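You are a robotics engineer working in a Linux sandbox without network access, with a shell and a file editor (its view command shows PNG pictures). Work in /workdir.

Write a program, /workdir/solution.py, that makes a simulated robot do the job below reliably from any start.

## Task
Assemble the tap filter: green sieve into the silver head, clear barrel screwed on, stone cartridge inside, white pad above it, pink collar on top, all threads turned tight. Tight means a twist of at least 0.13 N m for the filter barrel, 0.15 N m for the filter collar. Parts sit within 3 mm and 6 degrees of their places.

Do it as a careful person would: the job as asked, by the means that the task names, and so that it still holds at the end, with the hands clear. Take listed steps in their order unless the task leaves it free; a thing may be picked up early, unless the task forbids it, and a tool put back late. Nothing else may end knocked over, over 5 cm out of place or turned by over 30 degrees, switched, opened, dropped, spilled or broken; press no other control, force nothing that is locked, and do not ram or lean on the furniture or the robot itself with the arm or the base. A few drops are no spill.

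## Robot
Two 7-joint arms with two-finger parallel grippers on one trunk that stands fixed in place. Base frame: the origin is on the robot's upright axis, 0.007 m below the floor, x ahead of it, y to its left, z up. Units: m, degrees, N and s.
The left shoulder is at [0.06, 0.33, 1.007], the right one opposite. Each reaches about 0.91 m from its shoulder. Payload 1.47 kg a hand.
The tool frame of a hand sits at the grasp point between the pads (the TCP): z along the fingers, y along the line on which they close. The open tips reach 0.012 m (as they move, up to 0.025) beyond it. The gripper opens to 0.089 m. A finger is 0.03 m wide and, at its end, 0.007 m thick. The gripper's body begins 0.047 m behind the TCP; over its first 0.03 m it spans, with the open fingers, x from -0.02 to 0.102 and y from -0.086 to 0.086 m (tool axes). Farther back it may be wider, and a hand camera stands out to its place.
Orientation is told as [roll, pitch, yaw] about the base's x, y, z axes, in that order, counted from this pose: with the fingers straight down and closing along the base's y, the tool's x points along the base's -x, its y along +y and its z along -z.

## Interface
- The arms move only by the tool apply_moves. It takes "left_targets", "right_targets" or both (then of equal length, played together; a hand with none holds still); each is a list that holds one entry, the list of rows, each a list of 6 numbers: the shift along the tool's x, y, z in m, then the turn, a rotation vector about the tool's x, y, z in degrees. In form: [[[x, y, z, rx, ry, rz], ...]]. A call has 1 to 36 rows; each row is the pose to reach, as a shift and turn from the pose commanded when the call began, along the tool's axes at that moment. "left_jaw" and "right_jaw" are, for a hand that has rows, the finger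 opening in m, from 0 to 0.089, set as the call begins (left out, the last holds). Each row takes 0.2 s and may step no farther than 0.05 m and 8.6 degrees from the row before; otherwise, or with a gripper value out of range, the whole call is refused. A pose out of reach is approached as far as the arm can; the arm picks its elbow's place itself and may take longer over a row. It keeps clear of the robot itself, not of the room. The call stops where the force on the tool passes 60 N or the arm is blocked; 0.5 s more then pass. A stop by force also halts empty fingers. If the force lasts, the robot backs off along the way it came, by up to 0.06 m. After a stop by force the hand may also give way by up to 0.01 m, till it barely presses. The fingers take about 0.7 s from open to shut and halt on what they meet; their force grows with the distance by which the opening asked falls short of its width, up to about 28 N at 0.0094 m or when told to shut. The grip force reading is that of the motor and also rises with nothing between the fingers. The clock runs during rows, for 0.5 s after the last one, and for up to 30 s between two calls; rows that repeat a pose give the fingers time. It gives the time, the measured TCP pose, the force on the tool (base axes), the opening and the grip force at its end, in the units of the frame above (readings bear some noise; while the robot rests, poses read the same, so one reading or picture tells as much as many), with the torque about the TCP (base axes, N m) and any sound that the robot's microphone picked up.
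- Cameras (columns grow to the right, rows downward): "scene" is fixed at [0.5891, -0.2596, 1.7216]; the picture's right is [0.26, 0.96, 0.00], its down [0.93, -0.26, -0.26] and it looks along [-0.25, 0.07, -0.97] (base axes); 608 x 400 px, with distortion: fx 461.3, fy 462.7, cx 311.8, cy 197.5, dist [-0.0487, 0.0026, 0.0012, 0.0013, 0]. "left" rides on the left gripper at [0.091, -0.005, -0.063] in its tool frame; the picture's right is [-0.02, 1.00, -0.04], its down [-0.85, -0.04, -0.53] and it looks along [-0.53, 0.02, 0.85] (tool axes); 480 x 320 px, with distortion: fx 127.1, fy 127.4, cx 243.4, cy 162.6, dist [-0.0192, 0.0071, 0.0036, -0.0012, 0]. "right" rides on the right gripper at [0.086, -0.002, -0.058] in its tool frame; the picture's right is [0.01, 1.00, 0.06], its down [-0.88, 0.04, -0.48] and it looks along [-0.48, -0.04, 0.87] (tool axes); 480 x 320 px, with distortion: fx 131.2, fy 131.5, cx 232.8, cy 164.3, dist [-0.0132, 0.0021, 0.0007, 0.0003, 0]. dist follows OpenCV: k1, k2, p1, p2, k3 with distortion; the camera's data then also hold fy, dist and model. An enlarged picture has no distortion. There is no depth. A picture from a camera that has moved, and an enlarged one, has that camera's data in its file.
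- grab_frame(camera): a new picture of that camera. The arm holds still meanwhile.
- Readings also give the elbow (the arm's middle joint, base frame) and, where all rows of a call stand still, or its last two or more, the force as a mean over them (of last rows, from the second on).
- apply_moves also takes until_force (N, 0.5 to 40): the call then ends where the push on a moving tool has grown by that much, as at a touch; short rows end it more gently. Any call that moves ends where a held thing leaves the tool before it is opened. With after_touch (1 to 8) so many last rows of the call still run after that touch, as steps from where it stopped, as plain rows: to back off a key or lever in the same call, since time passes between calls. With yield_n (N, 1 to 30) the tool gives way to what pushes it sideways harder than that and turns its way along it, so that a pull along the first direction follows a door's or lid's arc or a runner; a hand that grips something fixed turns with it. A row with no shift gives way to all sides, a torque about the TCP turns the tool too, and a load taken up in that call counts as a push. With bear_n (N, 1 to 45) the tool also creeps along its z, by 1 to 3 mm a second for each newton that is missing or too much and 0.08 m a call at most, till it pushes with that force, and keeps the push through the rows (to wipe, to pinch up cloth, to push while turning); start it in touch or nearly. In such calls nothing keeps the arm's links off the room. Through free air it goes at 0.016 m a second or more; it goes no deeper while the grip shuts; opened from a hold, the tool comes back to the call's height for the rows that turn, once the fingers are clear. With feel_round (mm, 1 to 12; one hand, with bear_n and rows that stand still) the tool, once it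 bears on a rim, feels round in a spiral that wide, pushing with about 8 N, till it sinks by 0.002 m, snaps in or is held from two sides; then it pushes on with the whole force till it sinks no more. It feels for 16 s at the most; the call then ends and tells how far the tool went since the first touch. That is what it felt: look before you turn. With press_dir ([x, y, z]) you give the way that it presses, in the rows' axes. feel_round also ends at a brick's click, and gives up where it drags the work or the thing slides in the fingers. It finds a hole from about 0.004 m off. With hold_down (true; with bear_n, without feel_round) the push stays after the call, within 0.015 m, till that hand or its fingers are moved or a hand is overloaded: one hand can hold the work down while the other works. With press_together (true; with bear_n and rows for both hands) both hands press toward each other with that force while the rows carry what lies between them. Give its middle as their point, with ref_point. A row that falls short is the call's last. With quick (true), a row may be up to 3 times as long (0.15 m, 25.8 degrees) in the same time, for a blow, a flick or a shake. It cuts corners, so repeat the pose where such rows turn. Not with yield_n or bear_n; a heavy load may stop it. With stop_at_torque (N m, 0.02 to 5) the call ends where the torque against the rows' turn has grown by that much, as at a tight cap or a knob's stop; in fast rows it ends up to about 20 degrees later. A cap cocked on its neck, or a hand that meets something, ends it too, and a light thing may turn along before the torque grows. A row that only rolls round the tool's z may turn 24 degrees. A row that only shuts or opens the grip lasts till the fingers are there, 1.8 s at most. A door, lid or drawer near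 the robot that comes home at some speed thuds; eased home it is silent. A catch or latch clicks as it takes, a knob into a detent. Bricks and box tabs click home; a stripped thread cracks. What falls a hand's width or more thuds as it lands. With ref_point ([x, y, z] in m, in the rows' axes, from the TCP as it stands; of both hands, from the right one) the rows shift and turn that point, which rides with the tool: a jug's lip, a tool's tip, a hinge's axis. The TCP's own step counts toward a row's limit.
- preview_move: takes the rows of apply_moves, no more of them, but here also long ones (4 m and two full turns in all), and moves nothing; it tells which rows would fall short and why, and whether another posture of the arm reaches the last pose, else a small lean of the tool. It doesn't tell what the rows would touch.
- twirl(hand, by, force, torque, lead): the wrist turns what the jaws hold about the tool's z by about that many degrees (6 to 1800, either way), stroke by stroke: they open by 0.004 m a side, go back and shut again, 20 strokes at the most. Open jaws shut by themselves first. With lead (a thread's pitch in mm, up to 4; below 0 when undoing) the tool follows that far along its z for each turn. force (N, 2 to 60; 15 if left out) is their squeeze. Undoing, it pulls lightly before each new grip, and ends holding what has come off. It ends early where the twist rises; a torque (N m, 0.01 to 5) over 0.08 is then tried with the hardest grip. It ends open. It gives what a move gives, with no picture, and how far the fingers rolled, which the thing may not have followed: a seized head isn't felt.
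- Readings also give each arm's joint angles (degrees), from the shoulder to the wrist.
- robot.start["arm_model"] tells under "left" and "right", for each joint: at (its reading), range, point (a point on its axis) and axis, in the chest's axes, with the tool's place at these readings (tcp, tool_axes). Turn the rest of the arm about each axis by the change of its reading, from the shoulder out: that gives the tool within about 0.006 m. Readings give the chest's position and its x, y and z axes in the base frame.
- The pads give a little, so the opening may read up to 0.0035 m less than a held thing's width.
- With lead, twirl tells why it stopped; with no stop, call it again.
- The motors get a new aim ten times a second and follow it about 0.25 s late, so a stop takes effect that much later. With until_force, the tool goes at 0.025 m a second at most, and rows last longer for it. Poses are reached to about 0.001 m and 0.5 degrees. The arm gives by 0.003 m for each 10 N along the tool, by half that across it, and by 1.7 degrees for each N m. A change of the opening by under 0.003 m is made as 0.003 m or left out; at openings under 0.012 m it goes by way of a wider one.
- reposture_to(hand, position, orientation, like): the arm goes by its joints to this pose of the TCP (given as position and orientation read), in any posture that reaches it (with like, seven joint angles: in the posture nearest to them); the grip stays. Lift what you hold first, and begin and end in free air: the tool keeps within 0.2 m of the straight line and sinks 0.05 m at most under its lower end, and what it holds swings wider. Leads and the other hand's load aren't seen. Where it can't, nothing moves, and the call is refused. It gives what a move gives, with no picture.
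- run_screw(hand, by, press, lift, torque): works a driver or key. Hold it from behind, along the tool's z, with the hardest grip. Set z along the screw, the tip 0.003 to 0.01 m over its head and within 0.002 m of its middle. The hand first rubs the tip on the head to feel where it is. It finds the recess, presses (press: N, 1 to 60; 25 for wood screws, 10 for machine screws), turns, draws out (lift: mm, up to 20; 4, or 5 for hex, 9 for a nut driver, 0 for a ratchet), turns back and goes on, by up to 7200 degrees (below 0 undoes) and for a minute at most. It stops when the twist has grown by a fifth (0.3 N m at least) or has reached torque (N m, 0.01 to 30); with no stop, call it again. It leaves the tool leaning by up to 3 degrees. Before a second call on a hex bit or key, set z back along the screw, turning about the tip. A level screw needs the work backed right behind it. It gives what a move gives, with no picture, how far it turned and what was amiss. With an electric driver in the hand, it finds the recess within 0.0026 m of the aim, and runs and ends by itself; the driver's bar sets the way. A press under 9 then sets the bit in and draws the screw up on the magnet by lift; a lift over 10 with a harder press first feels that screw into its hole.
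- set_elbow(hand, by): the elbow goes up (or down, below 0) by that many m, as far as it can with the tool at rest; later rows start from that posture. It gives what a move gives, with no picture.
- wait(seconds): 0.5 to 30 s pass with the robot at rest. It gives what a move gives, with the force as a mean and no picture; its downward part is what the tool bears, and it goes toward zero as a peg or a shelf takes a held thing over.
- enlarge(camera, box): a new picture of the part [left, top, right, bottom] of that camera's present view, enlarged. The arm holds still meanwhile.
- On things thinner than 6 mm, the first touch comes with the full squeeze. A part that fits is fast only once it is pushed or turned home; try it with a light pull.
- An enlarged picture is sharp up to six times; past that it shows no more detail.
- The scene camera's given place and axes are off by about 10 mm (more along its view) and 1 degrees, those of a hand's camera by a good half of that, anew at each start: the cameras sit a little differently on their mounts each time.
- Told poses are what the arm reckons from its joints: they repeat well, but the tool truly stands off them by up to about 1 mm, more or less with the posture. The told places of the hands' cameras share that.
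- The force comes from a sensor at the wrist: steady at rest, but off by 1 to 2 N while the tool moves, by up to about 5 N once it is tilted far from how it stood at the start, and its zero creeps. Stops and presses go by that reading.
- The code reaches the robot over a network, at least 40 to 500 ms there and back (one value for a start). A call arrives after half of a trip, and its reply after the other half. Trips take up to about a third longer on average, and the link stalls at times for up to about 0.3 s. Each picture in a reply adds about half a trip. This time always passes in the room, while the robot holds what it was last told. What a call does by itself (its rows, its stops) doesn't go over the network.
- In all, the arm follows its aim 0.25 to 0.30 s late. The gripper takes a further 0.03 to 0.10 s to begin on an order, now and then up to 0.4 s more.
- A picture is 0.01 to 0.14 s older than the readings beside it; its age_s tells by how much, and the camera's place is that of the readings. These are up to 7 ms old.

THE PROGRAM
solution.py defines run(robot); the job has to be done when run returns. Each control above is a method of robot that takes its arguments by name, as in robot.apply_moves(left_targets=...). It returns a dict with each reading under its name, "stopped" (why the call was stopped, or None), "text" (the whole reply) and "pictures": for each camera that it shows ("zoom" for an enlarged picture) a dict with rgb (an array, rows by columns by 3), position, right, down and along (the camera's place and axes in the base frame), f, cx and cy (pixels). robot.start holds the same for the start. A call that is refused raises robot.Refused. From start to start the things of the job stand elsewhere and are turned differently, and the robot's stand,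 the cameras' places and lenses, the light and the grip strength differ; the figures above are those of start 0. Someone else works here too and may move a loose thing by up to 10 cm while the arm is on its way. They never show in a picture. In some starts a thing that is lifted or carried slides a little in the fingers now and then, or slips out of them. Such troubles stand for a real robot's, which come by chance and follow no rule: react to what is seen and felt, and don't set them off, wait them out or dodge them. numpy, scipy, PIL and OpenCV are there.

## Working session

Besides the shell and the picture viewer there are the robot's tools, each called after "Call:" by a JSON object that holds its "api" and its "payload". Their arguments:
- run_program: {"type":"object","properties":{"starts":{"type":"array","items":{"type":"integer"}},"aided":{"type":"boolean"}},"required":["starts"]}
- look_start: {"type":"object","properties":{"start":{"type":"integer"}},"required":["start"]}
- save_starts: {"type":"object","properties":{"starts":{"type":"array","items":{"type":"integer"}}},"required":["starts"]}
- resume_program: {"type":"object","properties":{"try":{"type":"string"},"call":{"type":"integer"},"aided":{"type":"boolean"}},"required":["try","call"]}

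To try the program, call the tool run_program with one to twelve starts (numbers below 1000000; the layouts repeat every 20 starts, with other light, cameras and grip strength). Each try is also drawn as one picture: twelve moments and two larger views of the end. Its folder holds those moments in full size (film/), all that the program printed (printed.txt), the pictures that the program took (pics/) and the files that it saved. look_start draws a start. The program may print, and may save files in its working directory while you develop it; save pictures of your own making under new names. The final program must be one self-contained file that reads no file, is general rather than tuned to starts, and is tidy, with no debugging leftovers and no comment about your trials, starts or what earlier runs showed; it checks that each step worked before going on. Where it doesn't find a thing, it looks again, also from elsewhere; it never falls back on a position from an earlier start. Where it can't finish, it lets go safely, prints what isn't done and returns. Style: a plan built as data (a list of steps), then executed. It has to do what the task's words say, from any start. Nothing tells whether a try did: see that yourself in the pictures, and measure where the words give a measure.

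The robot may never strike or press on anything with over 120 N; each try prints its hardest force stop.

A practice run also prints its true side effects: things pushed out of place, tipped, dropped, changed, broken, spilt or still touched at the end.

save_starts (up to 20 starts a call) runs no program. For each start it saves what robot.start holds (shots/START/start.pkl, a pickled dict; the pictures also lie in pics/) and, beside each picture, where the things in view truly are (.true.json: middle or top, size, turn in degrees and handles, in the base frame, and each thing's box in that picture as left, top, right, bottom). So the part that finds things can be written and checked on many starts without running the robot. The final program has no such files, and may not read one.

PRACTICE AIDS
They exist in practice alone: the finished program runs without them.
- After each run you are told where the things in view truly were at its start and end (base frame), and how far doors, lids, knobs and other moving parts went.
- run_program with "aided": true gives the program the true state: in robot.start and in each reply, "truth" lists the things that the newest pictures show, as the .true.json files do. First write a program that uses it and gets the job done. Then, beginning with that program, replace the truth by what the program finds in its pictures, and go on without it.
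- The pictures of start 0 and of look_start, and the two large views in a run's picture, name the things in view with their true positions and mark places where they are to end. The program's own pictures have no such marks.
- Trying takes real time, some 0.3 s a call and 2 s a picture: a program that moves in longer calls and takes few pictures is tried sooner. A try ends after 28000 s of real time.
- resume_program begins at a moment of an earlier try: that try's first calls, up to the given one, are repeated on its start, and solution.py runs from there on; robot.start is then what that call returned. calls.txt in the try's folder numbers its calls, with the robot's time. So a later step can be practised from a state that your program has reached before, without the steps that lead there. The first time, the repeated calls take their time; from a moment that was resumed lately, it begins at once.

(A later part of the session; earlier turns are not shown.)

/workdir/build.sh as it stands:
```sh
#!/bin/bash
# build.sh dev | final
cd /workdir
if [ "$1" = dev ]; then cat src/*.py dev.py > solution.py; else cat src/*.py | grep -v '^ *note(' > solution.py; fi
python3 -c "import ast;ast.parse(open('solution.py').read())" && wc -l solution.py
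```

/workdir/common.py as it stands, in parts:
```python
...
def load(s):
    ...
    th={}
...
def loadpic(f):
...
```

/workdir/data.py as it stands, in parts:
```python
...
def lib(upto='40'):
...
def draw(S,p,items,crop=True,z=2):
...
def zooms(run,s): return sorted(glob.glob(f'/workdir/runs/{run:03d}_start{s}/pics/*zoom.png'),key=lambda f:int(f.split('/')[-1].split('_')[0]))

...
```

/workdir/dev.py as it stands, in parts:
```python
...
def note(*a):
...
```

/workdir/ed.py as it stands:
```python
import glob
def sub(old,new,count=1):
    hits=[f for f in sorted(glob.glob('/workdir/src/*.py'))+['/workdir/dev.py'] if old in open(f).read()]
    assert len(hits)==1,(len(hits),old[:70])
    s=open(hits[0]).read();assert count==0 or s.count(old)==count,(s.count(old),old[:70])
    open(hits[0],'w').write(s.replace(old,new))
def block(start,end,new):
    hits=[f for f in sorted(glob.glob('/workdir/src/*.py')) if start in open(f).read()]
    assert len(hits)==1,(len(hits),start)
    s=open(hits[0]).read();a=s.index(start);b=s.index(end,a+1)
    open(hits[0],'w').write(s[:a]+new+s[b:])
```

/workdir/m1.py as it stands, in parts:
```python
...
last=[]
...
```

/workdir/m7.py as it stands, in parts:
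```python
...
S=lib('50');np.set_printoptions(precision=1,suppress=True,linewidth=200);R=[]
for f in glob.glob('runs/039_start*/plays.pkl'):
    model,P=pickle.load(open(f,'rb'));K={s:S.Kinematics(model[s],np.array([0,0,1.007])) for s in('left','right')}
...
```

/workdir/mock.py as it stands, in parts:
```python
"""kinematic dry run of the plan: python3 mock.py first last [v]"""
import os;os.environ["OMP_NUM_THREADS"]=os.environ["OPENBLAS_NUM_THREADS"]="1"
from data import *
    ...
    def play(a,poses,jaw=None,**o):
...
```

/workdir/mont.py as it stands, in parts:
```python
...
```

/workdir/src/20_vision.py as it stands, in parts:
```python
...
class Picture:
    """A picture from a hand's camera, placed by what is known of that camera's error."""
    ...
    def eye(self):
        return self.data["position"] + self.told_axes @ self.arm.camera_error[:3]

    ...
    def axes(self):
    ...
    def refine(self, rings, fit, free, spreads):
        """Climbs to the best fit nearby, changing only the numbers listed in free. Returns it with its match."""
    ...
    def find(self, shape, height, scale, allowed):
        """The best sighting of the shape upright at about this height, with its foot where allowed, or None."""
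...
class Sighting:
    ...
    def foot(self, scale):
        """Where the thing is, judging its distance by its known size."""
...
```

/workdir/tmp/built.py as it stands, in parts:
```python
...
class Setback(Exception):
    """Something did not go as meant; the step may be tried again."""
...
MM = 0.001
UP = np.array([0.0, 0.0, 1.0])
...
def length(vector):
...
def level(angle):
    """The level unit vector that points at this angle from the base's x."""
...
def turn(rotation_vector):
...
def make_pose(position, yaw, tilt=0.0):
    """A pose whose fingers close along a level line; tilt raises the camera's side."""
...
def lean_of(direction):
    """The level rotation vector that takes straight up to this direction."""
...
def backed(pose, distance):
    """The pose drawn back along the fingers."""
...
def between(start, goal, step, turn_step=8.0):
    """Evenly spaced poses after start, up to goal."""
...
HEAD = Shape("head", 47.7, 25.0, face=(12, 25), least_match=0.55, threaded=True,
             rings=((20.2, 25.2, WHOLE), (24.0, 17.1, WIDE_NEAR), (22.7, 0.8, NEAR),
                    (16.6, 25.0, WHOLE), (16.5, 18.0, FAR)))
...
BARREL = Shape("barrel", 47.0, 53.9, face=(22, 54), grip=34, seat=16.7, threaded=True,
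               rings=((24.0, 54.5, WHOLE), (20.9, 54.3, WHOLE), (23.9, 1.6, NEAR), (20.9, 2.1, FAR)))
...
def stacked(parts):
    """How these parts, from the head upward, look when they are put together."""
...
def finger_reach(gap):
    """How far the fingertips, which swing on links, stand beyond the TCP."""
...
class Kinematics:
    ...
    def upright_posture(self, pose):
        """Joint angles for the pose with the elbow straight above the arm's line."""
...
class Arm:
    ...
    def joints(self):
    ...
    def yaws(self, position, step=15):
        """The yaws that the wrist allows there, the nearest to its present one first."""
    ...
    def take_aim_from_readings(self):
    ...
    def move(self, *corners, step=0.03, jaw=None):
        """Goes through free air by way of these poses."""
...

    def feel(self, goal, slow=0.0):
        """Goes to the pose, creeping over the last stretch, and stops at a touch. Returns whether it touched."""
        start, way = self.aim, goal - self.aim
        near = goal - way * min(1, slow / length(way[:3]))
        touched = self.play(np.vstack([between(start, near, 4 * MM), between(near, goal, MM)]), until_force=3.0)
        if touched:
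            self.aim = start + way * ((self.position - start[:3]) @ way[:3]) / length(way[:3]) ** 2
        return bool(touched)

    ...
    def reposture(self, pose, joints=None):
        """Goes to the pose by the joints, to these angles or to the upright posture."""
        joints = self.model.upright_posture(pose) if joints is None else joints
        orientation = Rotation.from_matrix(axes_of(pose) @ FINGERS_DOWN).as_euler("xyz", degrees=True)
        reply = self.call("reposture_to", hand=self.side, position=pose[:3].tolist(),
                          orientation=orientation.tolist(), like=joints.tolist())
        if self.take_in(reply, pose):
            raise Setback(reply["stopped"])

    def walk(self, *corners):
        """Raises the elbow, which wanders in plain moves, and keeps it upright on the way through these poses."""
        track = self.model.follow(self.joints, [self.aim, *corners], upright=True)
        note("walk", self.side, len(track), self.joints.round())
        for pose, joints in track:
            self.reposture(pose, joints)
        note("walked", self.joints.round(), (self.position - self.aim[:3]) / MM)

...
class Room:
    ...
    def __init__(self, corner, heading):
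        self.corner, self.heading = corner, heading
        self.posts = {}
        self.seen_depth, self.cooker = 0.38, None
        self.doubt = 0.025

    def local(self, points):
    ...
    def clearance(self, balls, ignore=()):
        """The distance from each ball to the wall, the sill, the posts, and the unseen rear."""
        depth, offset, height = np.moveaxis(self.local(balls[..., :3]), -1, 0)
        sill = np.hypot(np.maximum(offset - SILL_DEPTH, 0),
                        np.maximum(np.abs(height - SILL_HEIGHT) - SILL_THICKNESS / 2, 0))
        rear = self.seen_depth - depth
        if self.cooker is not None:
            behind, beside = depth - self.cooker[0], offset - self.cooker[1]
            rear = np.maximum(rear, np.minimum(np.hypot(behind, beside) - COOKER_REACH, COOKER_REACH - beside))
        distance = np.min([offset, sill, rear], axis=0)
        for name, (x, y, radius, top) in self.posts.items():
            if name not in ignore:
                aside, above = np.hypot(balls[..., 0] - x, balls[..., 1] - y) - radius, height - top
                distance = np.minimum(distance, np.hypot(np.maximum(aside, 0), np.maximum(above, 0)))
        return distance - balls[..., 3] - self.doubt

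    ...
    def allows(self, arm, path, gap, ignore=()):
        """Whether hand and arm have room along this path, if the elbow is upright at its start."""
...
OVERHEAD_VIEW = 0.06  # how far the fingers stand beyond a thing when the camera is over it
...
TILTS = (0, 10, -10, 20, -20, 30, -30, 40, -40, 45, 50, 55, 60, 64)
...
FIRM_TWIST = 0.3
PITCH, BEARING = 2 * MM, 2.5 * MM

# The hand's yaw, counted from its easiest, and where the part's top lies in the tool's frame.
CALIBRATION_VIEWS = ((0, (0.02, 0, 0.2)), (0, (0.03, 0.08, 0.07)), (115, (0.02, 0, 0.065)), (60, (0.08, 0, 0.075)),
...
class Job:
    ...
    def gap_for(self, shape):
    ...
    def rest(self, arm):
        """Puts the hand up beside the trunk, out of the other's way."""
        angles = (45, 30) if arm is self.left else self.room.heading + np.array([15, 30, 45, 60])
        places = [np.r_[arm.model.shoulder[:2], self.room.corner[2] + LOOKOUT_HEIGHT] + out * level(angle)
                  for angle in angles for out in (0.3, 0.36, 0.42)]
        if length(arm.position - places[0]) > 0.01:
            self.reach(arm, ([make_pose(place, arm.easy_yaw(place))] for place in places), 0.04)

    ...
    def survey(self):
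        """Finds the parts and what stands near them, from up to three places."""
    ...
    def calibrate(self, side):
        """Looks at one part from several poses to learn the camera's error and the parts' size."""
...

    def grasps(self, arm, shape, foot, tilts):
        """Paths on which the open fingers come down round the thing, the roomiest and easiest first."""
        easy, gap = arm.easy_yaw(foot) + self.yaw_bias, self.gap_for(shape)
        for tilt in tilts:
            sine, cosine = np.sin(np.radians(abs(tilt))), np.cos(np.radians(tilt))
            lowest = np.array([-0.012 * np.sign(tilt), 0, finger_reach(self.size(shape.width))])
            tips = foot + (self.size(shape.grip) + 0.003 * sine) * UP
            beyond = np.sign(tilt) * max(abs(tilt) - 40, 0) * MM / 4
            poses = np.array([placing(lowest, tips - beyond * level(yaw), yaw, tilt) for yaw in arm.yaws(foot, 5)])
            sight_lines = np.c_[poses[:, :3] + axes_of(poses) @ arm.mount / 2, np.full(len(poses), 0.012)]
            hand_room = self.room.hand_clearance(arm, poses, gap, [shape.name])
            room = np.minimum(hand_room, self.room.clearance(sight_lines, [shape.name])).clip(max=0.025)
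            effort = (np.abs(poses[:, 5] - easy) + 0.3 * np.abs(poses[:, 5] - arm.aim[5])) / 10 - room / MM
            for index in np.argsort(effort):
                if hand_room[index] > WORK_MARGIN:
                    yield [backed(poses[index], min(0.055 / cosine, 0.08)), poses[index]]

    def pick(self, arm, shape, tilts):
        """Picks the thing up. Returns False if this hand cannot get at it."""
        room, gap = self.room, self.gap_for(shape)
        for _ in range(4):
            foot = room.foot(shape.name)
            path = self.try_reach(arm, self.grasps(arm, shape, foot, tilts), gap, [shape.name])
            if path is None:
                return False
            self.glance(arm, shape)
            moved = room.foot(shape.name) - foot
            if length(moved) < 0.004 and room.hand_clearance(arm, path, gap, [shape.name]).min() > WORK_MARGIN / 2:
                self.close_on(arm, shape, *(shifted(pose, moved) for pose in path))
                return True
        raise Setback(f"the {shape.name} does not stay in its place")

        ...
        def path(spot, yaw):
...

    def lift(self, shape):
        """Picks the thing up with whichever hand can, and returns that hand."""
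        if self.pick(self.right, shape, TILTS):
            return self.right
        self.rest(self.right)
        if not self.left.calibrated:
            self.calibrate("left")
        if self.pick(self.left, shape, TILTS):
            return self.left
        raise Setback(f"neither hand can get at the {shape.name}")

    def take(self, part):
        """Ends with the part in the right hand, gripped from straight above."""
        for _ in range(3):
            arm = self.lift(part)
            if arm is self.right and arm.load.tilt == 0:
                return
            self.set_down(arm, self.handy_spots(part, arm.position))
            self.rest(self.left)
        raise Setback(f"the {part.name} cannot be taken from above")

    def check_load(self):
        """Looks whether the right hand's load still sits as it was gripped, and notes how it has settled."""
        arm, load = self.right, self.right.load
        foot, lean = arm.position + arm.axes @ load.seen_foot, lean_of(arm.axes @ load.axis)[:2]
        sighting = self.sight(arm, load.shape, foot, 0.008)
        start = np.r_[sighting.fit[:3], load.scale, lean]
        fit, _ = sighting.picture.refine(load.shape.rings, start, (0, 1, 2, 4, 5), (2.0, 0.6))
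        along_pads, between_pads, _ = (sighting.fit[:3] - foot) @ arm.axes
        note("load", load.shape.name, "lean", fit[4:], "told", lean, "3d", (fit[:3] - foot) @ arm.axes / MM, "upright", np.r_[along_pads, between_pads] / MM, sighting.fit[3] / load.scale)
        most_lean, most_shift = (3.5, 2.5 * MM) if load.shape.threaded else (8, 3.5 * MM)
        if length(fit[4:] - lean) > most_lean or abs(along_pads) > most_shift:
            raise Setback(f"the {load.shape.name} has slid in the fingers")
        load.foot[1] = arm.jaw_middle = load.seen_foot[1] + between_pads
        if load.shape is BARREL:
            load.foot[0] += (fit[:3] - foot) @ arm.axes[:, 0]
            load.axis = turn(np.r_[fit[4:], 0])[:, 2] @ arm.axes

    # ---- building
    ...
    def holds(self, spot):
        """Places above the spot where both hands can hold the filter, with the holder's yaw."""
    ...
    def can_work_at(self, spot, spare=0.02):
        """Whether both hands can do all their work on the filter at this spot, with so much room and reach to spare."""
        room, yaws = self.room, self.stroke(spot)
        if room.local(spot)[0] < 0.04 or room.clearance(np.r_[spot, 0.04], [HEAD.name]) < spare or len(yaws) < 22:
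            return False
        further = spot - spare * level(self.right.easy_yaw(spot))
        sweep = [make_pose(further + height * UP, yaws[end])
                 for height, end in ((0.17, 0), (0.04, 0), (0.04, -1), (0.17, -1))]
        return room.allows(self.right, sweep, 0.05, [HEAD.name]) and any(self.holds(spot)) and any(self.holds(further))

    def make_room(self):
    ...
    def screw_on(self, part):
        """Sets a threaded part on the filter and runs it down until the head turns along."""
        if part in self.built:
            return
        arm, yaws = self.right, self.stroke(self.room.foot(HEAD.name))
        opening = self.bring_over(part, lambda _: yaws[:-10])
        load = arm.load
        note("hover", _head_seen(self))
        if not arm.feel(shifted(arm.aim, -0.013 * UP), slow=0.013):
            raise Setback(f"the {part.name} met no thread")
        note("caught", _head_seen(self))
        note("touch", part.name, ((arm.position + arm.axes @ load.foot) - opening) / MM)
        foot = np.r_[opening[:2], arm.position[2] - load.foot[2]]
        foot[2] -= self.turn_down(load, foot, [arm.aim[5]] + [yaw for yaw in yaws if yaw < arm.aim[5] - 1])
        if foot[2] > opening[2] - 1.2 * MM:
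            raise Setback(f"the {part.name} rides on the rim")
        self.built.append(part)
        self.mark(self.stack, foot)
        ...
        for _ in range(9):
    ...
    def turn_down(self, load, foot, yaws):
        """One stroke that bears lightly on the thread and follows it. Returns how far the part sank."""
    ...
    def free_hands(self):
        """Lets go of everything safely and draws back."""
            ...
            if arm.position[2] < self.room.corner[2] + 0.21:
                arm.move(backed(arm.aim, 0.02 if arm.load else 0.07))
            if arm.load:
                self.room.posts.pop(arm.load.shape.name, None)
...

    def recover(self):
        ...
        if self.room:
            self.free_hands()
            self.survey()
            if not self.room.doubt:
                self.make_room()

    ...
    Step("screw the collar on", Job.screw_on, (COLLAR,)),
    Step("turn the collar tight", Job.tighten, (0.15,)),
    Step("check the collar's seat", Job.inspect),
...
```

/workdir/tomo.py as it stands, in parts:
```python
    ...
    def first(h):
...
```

View /workdir/tmp/m.png

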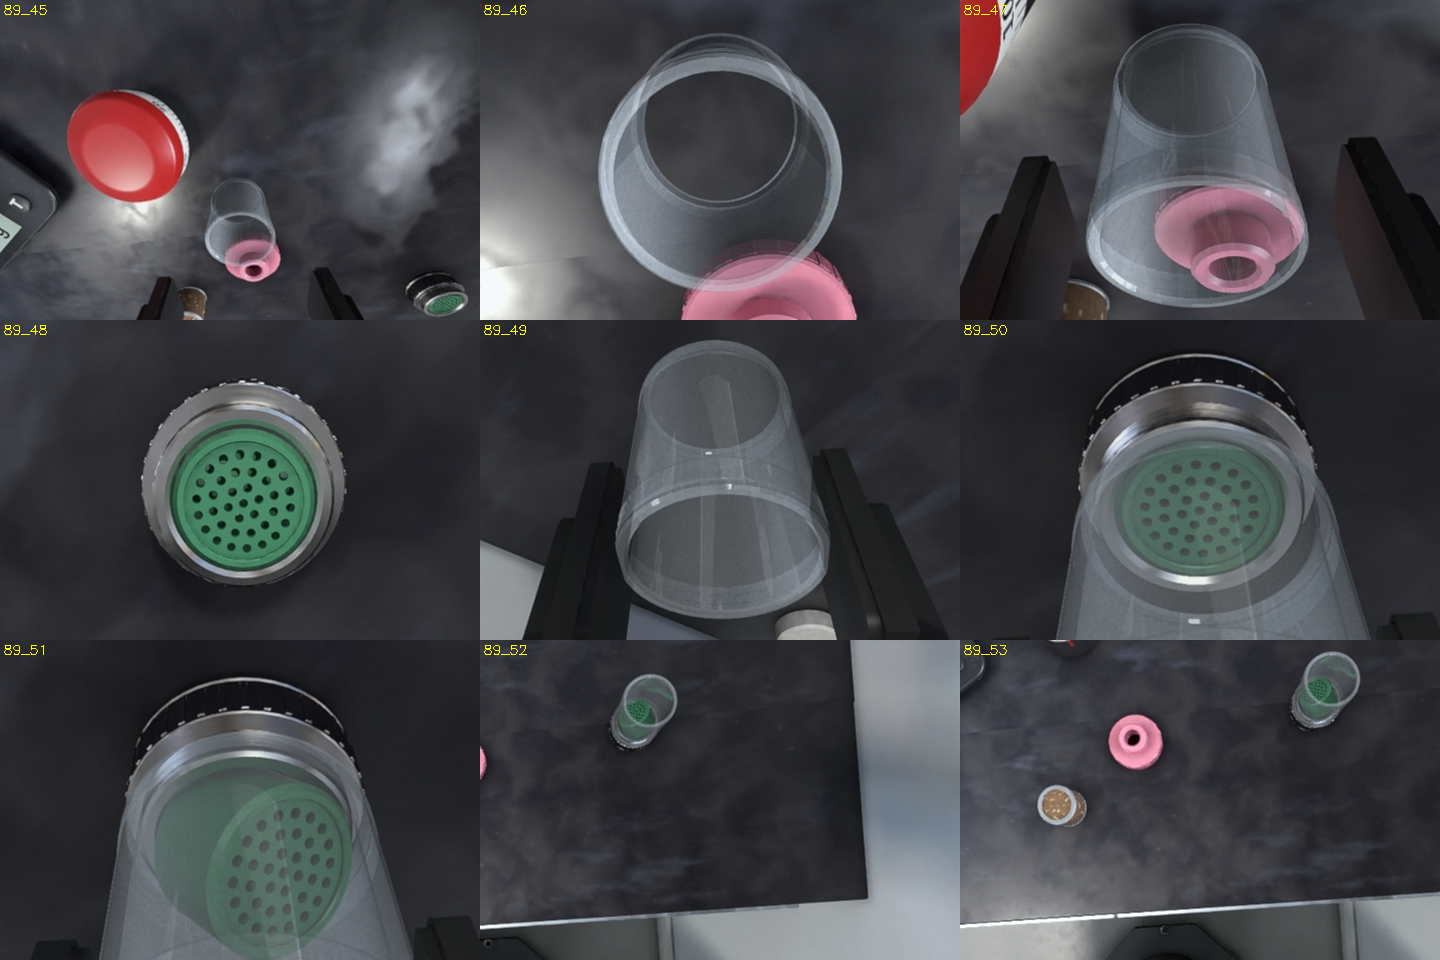

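```bash
cd /workdir && cat > k1.py <<'E'
from data import *
import re,pickle,os,sys
S=lib('50');np.set_printoptions(precision=1,suppress=True,linewidth=200,sign=' ',floatmode='fixed')
V=lambda s:[np.array(x.split(),float) for x in re.findall(r'\[([^\]]*)\]',s)]
for d in sorted(glob.glob('runs/0[3-9]*_start*')):
    if int(d[5:8])<int(sys.argv[1]) or not os.path.exists(d+'/log.txt'): continue
    log=open(d+'/log.txt').read()
    for m in re.finditer(r'load barrel (.*)\n *lined up(.*)\n *hover(.*)\n *caught(.*)\n *touch(.*)\n *turned(.*)',log):
        (lean,told,d3,up),(miss,res,rl),(hov,),(c,),(t,),tn=map(V,m.groups())
        print(d[5:8],d.split('start')[1],'dlean',lean-told,'3d',d3,'up',up,'res',res[:2],rl,'hov',hov,'jump',c-hov,'%.1f'%S.length(c-hov),'touch',t,'F',tn[0])
E
python3 k1.py 33
```

```text
039 61 dlean [-0.1  0.3] 3d [ 0.8 -0.6  0.2] up [ 0.6 -0.5] res [ 0.1  0.5] [-0.1 -0.0] hov [ 0.3  0.2] jump [-0.3  0.2] 0.4 touch [ 0.1  0.5 -1.1] F [-0.1 -0.3  3.8]
039 70 dlean [-0.1  0.2] 3d [-0.1 -0.5  0.1] up [-0.0 -0.4] res [-0.5  0.0] [-0.1  0.1] hov [-0.2  0.2] jump [-0.1  0.3] 0.3 touch [-0.1 -0.1 -1.9] F [ 0.2 -0.5  3.9]
039 72 dlean [-0.3  0.5] 3d [ 0.7 -0.8  0.3] up [ 0.9 -0.7] res [ 0.2 -0.1] [-0.2  0.3] hov [ 0.2  0.3] jump [-0.8 -0.1] 0.8 touch [-0.0 -0.1 -3.0] F [-0.9 -0.2  6.4]
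039 73 dlean [ 0.1 -0.0] 3d [ 0.1  0.1  0.3] up [ 0.3 -0.2] res [-0.2  0.6] [-0.1  0.0] hov [-0.1 -0.0] jump [-0.6  0.8] 1.0 touch [-0.0  0.1 -2.2] F [-0.1 -0.4  3.2]
039 76 dlean [-0.4  0.2] 3d [ 0.4 -0.4  0.2] up [ 0.6 -0.1] res [ 1.2  0.1] [ 0.1 -0.4] hov [-0.4  0.2] jump [-0.8 -0.1] 0.8 touch [ 0.9 -0.0 -2.7] F [ 0.6 -0.2  3.7]
039 77 dlean [ 0.3 -0.3] 3d [-0.1  1.6  0.4] up [ 0.3  1.4] res [ 0.6  0.0] [-0.1  0.0] hov [-0.1  0.3] jump [-0.3 -0.3] 0.4 touch [ 0.3 -0.2 -2.6] F [ 0.8 -1.6  3.5]
039 78 dlean [ 0.1  0.0] 3d [-0.5  0.2  0.2] up [-0.3  0.1] res [ 0.2 -0.1] [-0.0 -0.2] hov [-0.1  0.2] jump [ 0.2 -0.1] 0.2 touch [-0.1  0.1 -1.0] F [ 0.3 -0.6  4.3]
040 80 dlean [ 0.4  0.3] 3d [-0.2 -0.3  0.2] up [-0.4 -0.3] res [-0.1  0.2] [ 0.1  0.0] hov [-0.1 -0.1] jump [-0.2  0.3] 0.3 touch [ 0.3  0.1 -2.2] F [ 0.2 -1.5  3.5]
040 81 dlean [-0.4  0.4] 3d [ 0.5 -0.7  0.3] up [ 0.4 -0.3] res [ 0.5 -0.2] [ 0.1 -0.1] hov [-0.2  0.3] jump [-0.4 -0.7] 0.8 touch [ 0.4 -0.1 -1.2] F [ 0.0 -0.1  2.7]
040 82 dlean [-0.3  0.1] 3d [ 0.4 -0.1 -0.3] up [ 0.3  0.1] res [-0.7 -0.6] [-0.1  0.0] hov [-0.6 -0.0] jump [-0.4 -0.9] 1.0 touch [ 0.1 -0.1 -2.3] F [-1.2 -0.2  3.2]
040 83 dlean [-0.4  0.1] 3d [-0.1 -0.9  0.1] up [-0.0 -0.7] res [-0.6  0.3] [ 0.3  0.0] hov [-0.1  0.0] jump [ 0.1 -0.2] 0.3 touch [-0.7  0.2 -1.9] F [ 0.1 -0.2  4.0]
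040 84 dlean [ 0.0  0.2] 3d [ 0.2 -1.1 -0.4] up [-0.4 -1.0] res [-0.2 -0.0] [ 0.1 -0.0] hov [ 0.2  0.1] jump [-1.3  0.2] 1.3 touch [ 0.5  0.4 -2.3] F [-0.3  0.3  3.3]
040 85 dlean [ 0.0 -0.1] 3d [-0.5  0.6  0.4] up [-0.2  0.5] res [ 0.1  0.6] [ 0.0  0.1] hov [-0.2  0.2] jump [ 0.1  0.2] 0.2 touch [-0.1  0.6 -3.0] F [-0.1  0.1  4.2]
040 86 dlean [ 0.0  0.2] 3d [-0.2 -0.1  0.4] up [ 0.1  0.1] res [-0.1  0.2] [ 0.1 -0.1] hov [-0.6  0.1] jump [ 0.4 -0.0] 0.4 touch [ 0.5  0.0 -2.7] F [-0.3  0.4  4.7]
040 87 dlean [ 0.0  0.0] 3d [ 0.5  0.2  0.7] up [ 1.1  0.1] res [ 0.1 -0.2] [ 0.3  0.2] hov [-0.5 -0.2] jump [-0.4  0.5] 0.6 touch [ 0.1 -0.3 -1.8] F [ 0.6  0.2  4.3]
040 88 dlean [ 0.0 -0.1] 3d [ 0.0 -0.1  0.4] up [ 0.5 -0.2] res [ 0.0 -0.1] [-0.2 -0.1] hov [ 0.3  0.4] jump [-0.4 -0.0] 0.4 touch [-0.0  0.1 -2.5] F [-0.6 -0.7  4.0]
040 89 dlean [-1.8 -1.1] 3d [ 0.4  0.3 -0.9] up [ 1.0  0.5] res [ 0.4  0.2] [ 0.1 -0.4] hov [ 0.0 -0.0] jump [-1.6  1.0] 1.9 touch [ 0.8  0.1  0.9] F [-1.2  0.0  4.7]
040 93 dlean [-0.3  0.0] 3d [ 0.2 -1.6 -0.2] up [-0.0 -1.5] res [ 0.1 -0.6] [-0.1  0.2] hov [-0.4  0.3] jump [-0.1 -0.4] 0.5 touch [ 0.0 -0.4 -2.0] F [ 0.4 -2.6  4.8]
040 97 dlean [ 0.8 -0.7] 3d [ 0.5 -0.0  0.3] up [ 0.7 -0.7] res [ 0.5 -0.0] [-0.2 -0.4] hov [-1.1  0.3] jump [-1.7  0.7] 1.9 touch [ 0.6  0.2 -3.0] F [-1.0 -0.4  3.7]
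```

```bash
cd /workdir && cat > k2.py <<'E'
from data import *
import re
S=lib('50');np.set_printoptions(precision=2,suppress=True,linewidth=200)
arm=types.SimpleNamespace(camera_error=np.array([2.45e-3,-6.48e-3,8.46e-3,.15,-.08,.22]),calibrated=True)
Z=zooms(40,89);ims=[]
for k,z0 in ((47,.7595),(49,.7595+.039)):
    p=S.Picture(arm,loadpic(Z[k-1]))
    s=p.find(S.replace(S.BARREL,least_match=.4,redness=S.ANY,blueness=S.ANY),z0,1.012,lambda f:np.ones(len(f),bool));print(k,s.fit,s.score)
    R=[]
    for l in ((0,0),(-3,0),(3,0),(0,3),(0,-3),(-3,-3)):
        f=np.r_[s.foot(1.015),1.015,l]
        f,sc=p.refine(S.BARREL.rings,f,(0,1,2,4,5),(2.0,.6));print('  ',(f[:3]-s.fit[:3])*1e3,f[4:],round(sc,3));R.append((sc,f))
    ims.append(draw(S,p,[(S.BARREL.rings,max(R,key=lambda r:r[0])[1],'')]))
cv2.imwrite('tmp/m.png',np.hstack(ims).astype(np.uint8))
E
python3 k2.py; grep -E "^1(2[5-9]|3[0-9]) " runs/040_start89/calls.txt | tr '\n' ';'
```

```text
47 [ 0.63 -0.06  0.76  1.01  0.    0.  ] 1.1003149868905078
   [ 0.01  0.03 -0.12] [ 0.06 -0.16] 1.112
   [ 0.09  0.03 -0.05] [ 0.04 -0.16] 1.112
   [ 0.06  0.02 -0.07] [ 0.04 -0.16] 1.112
   [ 0.05  0.05 -0.08] [ 0.06 -0.14] 1.112
   [ 0.07  0.03 -0.08] [ 0.06 -0.18] 1.112
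   [ 0.05  0.07 -0.1 ] [ 0.1  -0.18] 1.112
49 [ 0.54 -0.31  0.8   1.    0.    0.  ] 1.0643174799870725
   [ 1.01 -1.35 -1.88] [-0.4   0.12] 1.115
   [ 1.01 -1.35 -1.88] [-0.39  0.12] 1.115
   [ 1.04 -1.39 -1.91] [-0.41  0.12] 1.115
   [ 1.01 -1.35 -1.88] [-0.4   0.11] 1.115
   [ 1.01 -1.38 -1.88] [-0.4   0.13] 1.115
   [ 1.01 -1.35 -1.88] [-0.39  0.13] 1.115
125 167.0 s apply_moves;126 171.5 s apply_moves;127 171.6 s enlarge;128 171.8 s enlarge;129 173.3 s apply_moves;130 174.2 s apply_moves;131 175.0 s apply_moves;132 175.9 s apply_moves;133 176.7 s apply_moves;134 176.8 s enlarge;135 179.3 s apply_moves;136 179.3 s enlarge;137 180.5 s apply_moves;138 187.5 s apply_moves;139 188.4 s apply_moves;
```

View /workdir/tmp/m.png

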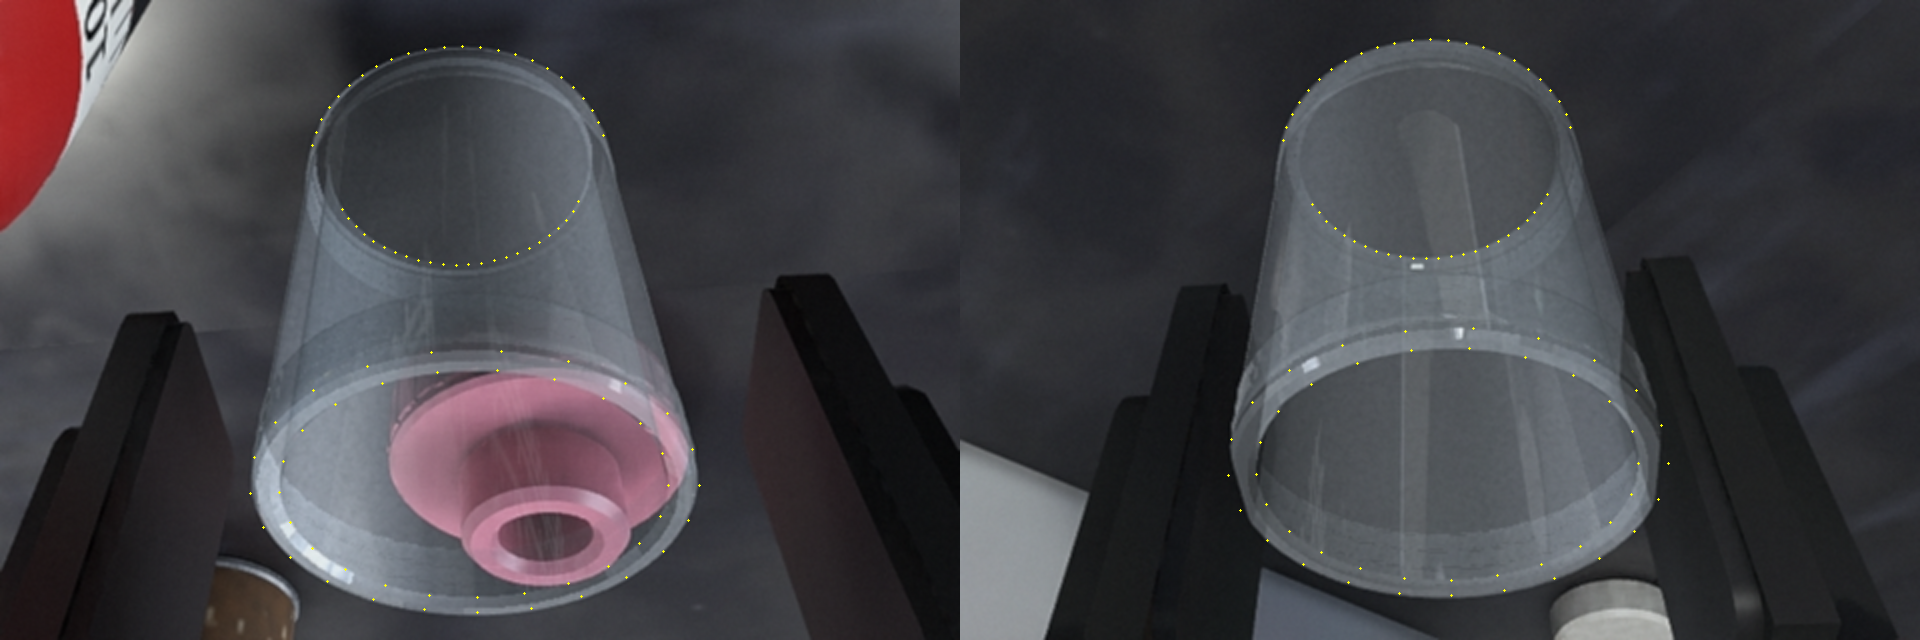

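```bash
cd /workdir && cat > k3.py <<'E'
import os;os.environ["OMP_NUM_THREADS"]=os.environ["OPENBLAS_NUM_THREADS"]="1"
from data import *
import re,pickle,sys
S=lib('50');np.set_printoptions(precision=1,suppress=True,linewidth=200,sign=' ',floatmode='fixed')
by={p.name:p for p in S.PARTS}
def one(d):
    out=[];run=int(d[5:8]);s=int(d.split('start')[1]);log=open(d+'/log.txt').read()
    c=re.search(r'camera \[([^\]]*)\] (\S+)',log)
    if not c: return out
    arm=types.SimpleNamespace(camera_error=np.array(c.group(1).split(),float)*[1e-3,1e-3,1e-3,1,1,1],calibrated=True);sc=float(c.group(2))
    calls=[l.split() for l in open(d+'/calls.txt')];en=[int(l[0]) for l in calls if l[-1]=='enlarge'];Z=zooms(run,s)
    for m in re.finditer(r'pick (\w+) right call (\d+) .* tilt 0 .*\n( *overhead.*\n)? *pre .*\n(?: *walk.*\n)* *load (\w+)',log):
        n=int(m.group(2));k=[i for i,e in enumerate(en) if e>n][0]+bool(m.group(3))
        if m.group(1)=='head': sh=S.stacked([S.HEAD,S.SIEVE,S.BARREL]+([S.CARTRIDGE,S.PAD,S.COLLAR] if 'collar tight' in log[:m.start()] else []));k2=k+1;name='stack%d'%len(sh.rings)+str(int(sh.height))
        else: sh=by[m.group(1)];k2=k+2;name=sh.name
        o=S.replace(sh,least_match=.6*sh.least_match,redness=S.ANY,blueness=S.ANY,lightness=S.ANY)
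        a,b=(S.Picture(arm,loadpic(Z[i])) for i in (k,k2))
        z0=a.data['position'][2]-.06-S.finger_reach(sh.width*sc*1e-3)-sh.grip*sc*1e-3
        g=a.find(o,z0,sc,lambda f:np.ones(len(f),bool))
        if not g: continue
        g=a.find(o,g.foot(sc)[2],sc,lambda f:S.length(f-g.foot(sc))<.008)
        f0=b.eye+b.axes@g.seen*g.fit[3];l0=S.lean_of(b.axes@a.axes.T@S.UP)[:2]
        h=b.find(o,f0[2],sc,lambda f:S.length(f-f0)<.008)
        if not h: out.append((name,s,None));continue
        fit,_=b.refine(sh.rings,np.r_[h.foot(g.fit[3]),g.fit[3],l0],(0,1,2,4,5),(1.2,.6))
        x=(b.eye-f0)*[1,1,0];x/=S.length(x);ax=np.c_[x,np.cross(x,S.UP),-S.UP]
        out.append((name,s,np.r_[(h.fit[:3]-f0)@ax[:,0]*1e3,(h.foot(g.fit[3])-f0)@ax[:,::2]*1e3,(fit[:3]-f0)@ax[:,::2]*1e3,S.length(fit[4:]-l0)]))
    return out
import multiprocessing as mp
with mp.Pool(2) as P: R=sum(P.map(one,sorted(glob.glob('runs/033_start*')+glob.glob('runs/039_start*')+glob.glob('runs/040_start*'))),[])
for name in sorted({r[0] for r in R}):
    V=np.array([r[2] for r in R if r[0]==name and r[2] is not None]);med=np.median(V,axis=0)
    print(name,len(V),'upx | ray x z | 3d x z lean: median',med,'p85',np.percentile(np.abs(V-med),85,axis=0))
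    for r in R:
        if r[0]==name and (r[2] is None or np.abs(r[2]-med)[:3].max()>1.2 or r[2][5]>2): print('     ',r[1],r[2])
E
python3 k3.py
```

```text
barrel 27 upx | ray x z | 3d x z lean: median [ 0.1 -0.0  0.0 -0.1  0.0  0.2] p85 [ 1.6  2.9  2.4  3.0  2.5  0.3]
      60 [ 1.5  2.5 -1.3  2.6 -1.2  0.2]
      65 [ 1.4  3.3 -2.6  3.1 -2.6  0.0]
      72 [ 2.9  4.8 -2.4  4.8 -2.5  0.4]
      79 [ 9.7 -0.2 15.0 -0.5 15.1  0.1]
      70 [ 1.6  2.8 -1.7  2.9 -1.7  0.1]
      72 [ 3.0  5.0 -2.5  5.2 -2.6  0.5]
      82 [ 0.4  1.5 -1.6  1.4 -1.6  0.3]
      87 [ 2.6  6.1 -4.3  6.0 -4.4  0.1]
      89 [ 1.1  1.1  0.0  1.9 -0.0  2.4]
cartridge 24 upx | ray x z | 3d x z lean: median [ 0.1 -0.0  0.3 -0.5  0.4  0.7] p85 [ 0.3  0.4  0.6  0.6  1.2  0.8]
      60 [ 1.9  0.2  2.2 -0.2  2.3  0.7]
      78 [ 0.3 -0.1  0.5 -3.6  2.2  3.0]
      83 [ 0.2  0.1  0.1 -3.5  1.8  3.1]
      85 [ 2.2 -0.3  3.0 -0.7  3.1  0.7]
      87 [ 0.1  0.5 -0.4  1.3 -0.6  2.1]
collar 21 upx | ray x z | 3d x z lean: median [ 0.1  0.1  0.1  0.1  0.1  0.2] p85 [ 0.2  0.2  0.2  0.3  0.2  0.2]
sieve 29 upx | ray x z | 3d x z lean: median [ 0.0 -0.5  0.6 -0.8  0.6  0.5] p85 [ 0.2  1.7  1.9  1.3  1.8  0.3]
      74 [ 0.3 -2.1  2.6 -2.1  2.6  0.5]
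      77 [ 0.2 -2.9  3.5 -2.8  3.5  0.3]
      78 [ 0.4 -2.9  3.9 -3.1  4.0  0.4]
      87 [ 0.2 -2.2  2.5 -2.0  2.5  0.5]
      89 [ 0.2 -2.2  2.4 -2.2  2.4  0.3]
      93 [ 0.2 -2.2  2.8 -1.9  2.7  0.6]
stack370 25 upx | ray x z | 3d x z lean: median [ 0.0 -0.2  0.3 -0.6  0.5  0.3] p85 [ 0.5  0.7  0.3  1.4  0.6  0.4]
      70 [ 3.7  5.4 -2.6  5.0 -2.5  0.2]
      97 [-3.8 -6.8  4.2 -7.6  4.5  0.3]
stack387 24 upx | ray x z | 3d x z lean: median [ 0.1 -0.2  0.3 -0.1  0.4  0.3] p85 [ 0.3  0.6  0.3  1.7  0.6  0.4]
```

```bash
cd /workdir && python3 - <<'E'
from ed import *
sub("start = np.r_[sighting.fit[:3], load.scale, lean]","start = np.r_[sighting.foot(load.scale), load.scale, lean]")
sub('''        if load.shape is BARREL:
            load.foot[0] += (fit[:3] - foot) @ arm.axes[:, 0]
            load.axis = turn(np.r_[fit[4:], 0])[:, 2] @ arm.axes
''','''        if load.shape.threaded:
            load.foot[2] += np.clip(foot[2] - fit[2], 0, 2 * max(along_pads, 0))
''')
sub('''        foot[2] -= self.turn_down(load, foot, [arm.aim[5]] + [yaw for yaw in yaws if yaw < arm.aim[5] - 1])
        if foot[2] > opening[2] - 1.2 * MM:
''','''        sunk = self.turn_down(load, foot, [arm.aim[5]] + [yaw for yaw in yaws if yaw < arm.aim[5] - 1])
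        foot[2] -= sunk
        note("first stroke", sunk / MM, (foot[2] - opening[2]) / MM)
        if max(sunk, opening[2] - foot[2]) < MM:
''')
sub('''        self.doubt = 0.025
''','''        self.doubt = 0.025  # how wrong all these places may be
        self.leeway = 0.0   # how much nearer than usual the hands may come to things that stand loose
''')
sub("distance = np.minimum(distance, np.hypot(np.maximum(aside, 0), np.maximum(above, 0)))","distance = np.minimum(distance, np.hypot(np.maximum(aside, 0), np.maximum(above, 0)) + self.leeway)")
block('    def lift(self, shape):','    def take(self, part):','''    def lift(self, shape):
        """Picks the thing up with whichever hand can, and returns that hand."""
        for self.room.leeway, arm in itertools.product((0.0, 0.003, 0.007), (self.right, self.left)):
            if not any(self.room.allows(arm, path, self.gap_for(shape), [shape.name])
                       for path in self.grasps(arm, shape, TILTS)):
                continue
            self.rest(arm.partner)
            if not arm.calibrated:
                self.calibrate(arm.side)
            if self.pick(arm, shape, TILTS):
                self.room.leeway = 0.0
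                return arm
        raise Setback(f"neither hand can get at the {shape.name}")

''')
sub('''    def grasps(self, arm, shape, foot, tilts):
        """Paths on which the open fingers come down round the thing, the roomiest and easiest first."""
''','''    def grasps(self, arm, shape, tilts):
        """Paths on which the open fingers come down round the thing, the roomiest and easiest first."""
        foot = self.room.foot(shape.name)
''')
sub("self.grasps(arm, shape, foot, tilts)","self.grasps(arm, shape, tilts)")
sub("        if length(arm.position - places[0]) > 0.01:","        if length(arm.position - places).min() > 0.01:")
sub('''        joints = self.model.upright_posture(pose) if joints is None else joints
''','''        joints = self.model.upright_posture(pose) if joints is None else joints
        if joints is None:
            raise Setback(f"a pose is out of the {self.side} arm's reach")
''')
sub('''        note("walk", self.side, len(track), self.joints.round())
''','''        if not track:
            raise Setback(f"the {self.side} arm cannot follow its way")
        note("walk", self.side, len(track), self.joints.round())
''')
E
sed -i 's/pic=types.SimpleNamespace(upright_bars=.*/pic=types.SimpleNamespace(light_bars=lambda L:0.3*(S.length((L[:,-1]-W["jug"]-0.095*S.level(handle))[:,:2])<.009))/' mock.py
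python3 mock.py 0 20 v | grep -E "FAIL|SB|:|failed"; timeout 500 python3 mock.py 40 140
```

```text
0 ok 3s hops 69 work[0.17 0.29] hea:r20 sie:r30
1 ok 9s hops 49 work[0.13 0.25] sie:r20 bar:r-30 pad:l64
2 ok 6s hops 28 work[0.14 0.33] bar:r20
3 ok 2s hops 86 work[0.18 0.63] car:r10
4 ok 1s hops 34 work[0.18 0.35] col:r40
5 ok 6s hops 66 work[0.12 0.43] bar:r20 col:r30
6 ok 6s hops 16 work[0.19 0.43] hea:r20
7 ok 2s hops 39 work[0.24 0.49] col:r10
9 ok 2s hops 78 work[0.11 0.27] hea:r20 pad:r-30
13 ok 5s hops 53 work[0.1  0.31] sie:r20 car:r10 pad:r30 col:r30
14 ok 1s hops 113 work[0.13 0.22] pad:r30
15 ok 1s hops 58 work[0.09 0.27] pad:r-20
16 ok 3s hops 54 work[0.08 0.33] bar:r10 car:r-40 pad:r20
17 ok 3s hops 150 work[0.1  0.28] sie:r30 bar:r10 pad:r20
18 ok 3s hops 2 work[0.19 0.32] car:r10 pad:r10
19 ok 2s hops 59 work[0.15 0.39] col:r20
failed 0 of 20
56 ok 26s hops 45 work[0.11 0.39] hea:r30 sie:r10 car:r30 pad:r20 col:r20
60 FAIL 1s hops 30 work[0.09 0.17] sie:r10 SB[screw the barrel on: the right hand finds no free way]x2
124 ok 5s hops 28 work[0.2  0.43] hea:r64 SB[stand the head where there is room: the right hand finds no free way]x1 car:r30 col:r20
failed 1 of 100
```

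```bash
cd /workdir && python3 - <<'E'
from ed import *
sub('''        for self.room.leeway, arm in itertools.product((0.0, 0.003, 0.007), (self.right, self.left)):
''','''        for leeway, arm in itertools.product((0.0, 0.003, 0.007), (self.right, self.left)):
            self.room.leeway = leeway
''')
sub('''            self.free_hands()
            self.survey()
''','''            self.free_hands()
            self.room.leeway = 0.0
            self.survey()
''')
E
python3 m1.py 60 124; cat m5.py
```

```text
60 FAIL 1s hops 30 work[0.09 0.17] sie:r10 SB[screw the barrel on: the right hand finds no free way]x1
   right pictures_from<survey<attempt {'lim2': 5, 'arm2': 5} at [0.12 0.34 0.34] q[ 27. -26.   0. 121.   1.  87.  29.]
   right reach<bring_over<screw_on {'arm7': 10, 'lim4': 13} at [0.182 0.635 0.076] q[ 45.  29.   6. 100.  -4.  51.   2.]
124 FAIL 2s hops 17 work[0.43 0.09] hea:r64 SB[stand the head where there is room: the right hand finds no free way]x1
   right reach<set_down<make_room {'hand': 76} at [0.353 0.126 0.063] q[  -3.   44.   -0.   95. -141.   27.  153.]
from mock import *
import collections
S.TRIES_PER_STEP=1
ro=S.Room.route;LAST=[]
def r(room,arm,path,gap):
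    c=ro(room,arm,path,gap)
    if c is None:
        out=[]
        for corners in room.ways(arm.aim,path[0]):
            poses=S.along([arm.aim,*corners],.01);h=room.hand_clearance(arm,poses,gap)
            if h.min()<min(.015,h[0]-.002,h[-1]-.002): out.append('hand');continue
            q=arm.joints;res='ok'
            for p in S.along([arm.aim]*6+[*corners,*path],.04,12):
                q2=arm.model.solve(q-np.clip(q,-10,10)*S.UPPER_ARM,p,True)
                if q2 is None: res='noik';break
                if abs(q2-q).max()>35: res='jump%d'%(abs(q2-q).argmax()+1);break
                if not S.within_limits(q2): res='lim%d'%(np.argmax((q2<S.JOINT_LOW)|(q2>S.JOINT_HIGH))+1);break
                cl=room.clearance(arm.model.balls(q2))
                if cl.min()<S.ARM_MARGIN: res='arm%d'%cl.argmin();break
                q=q2
            out.append(res);ql=q
        LAST[:]=(arm.side,'from',arm.aim,arm.joints.round(),'to',path[0],arm.model.upright_posture(path[0]).round(),dict(collections.Counter(out)),locals().get('ql',np.zeros(1)).round())
    return c
S.Room.route=r
for s in sys.argv[1:]: print(line(int(s))[2]);print('  ',*LAST)
```

```bash
cd /workdir && python3 - <<'E'
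from ed import *
sub('''        return room.allows(self.right, sweep, 0.05, [HEAD.name]) and any(self.holds(spot)) and any(self.holds(further))
''','''        views = ([make_pose(spot + (OVERHEAD_VIEW + spare) * level(yaw) + height * UP, yaw) for height in (0.06, 0.12)]
                 for yaw in yaws[:-LEAST_STROKE])
        return (room.allows(self.right, sweep, 0.05, [HEAD.name]) and any(self.holds(spot)) and any(self.holds(further))
                and any(room.allows(self.right, view, 0.075, [HEAD.name]) for view in views))
''')
sub("lambda _: yaws[:-10])","lambda _: yaws[:-LEAST_STROKE])")
sub("PITCH, BEARING = 2 * MM, 2.5 * MM\n","PITCH, BEARING = 2 * MM, 2.5 * MM\nLEAST_STROKE = 10\n")
sub("                arm.move(backed(arm.aim, 0.02 if arm.load else 0.07))\n","                arm.draw_back(0.02 if arm.load else 0.07)\n")
sub('''    def feel(self, goal, slow=0.0):''','''    def draw_back(self, distance):
        """Goes back along the fingers by this distance, or as far as the arm can."""
        self.play(between(self.aim, backed(self.aim, distance), 0.02))
        self.take_aim_from_readings()

    def feel(self, goal, slow=0.0):''')
E
python3 mock.py 0 20 ; python3 mock.py 60,124,56 v; ./build.sh dev
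```

```text
failed 0 of 20
60 ok 2s hops 156 work[0.13 0.23] sie:r10
124 ok 5s hops 28 work[0.18 0.45] hea:r64 SB[stand the head where there is room: the right hand finds no free way]x1 car:r30 col:r20
56 ok 27s hops 45 work[0.11 0.39] hea:r30 sie:r10 car:r30 pad:r20 col:r20
failed 0 of 3
1501 solution.py
```

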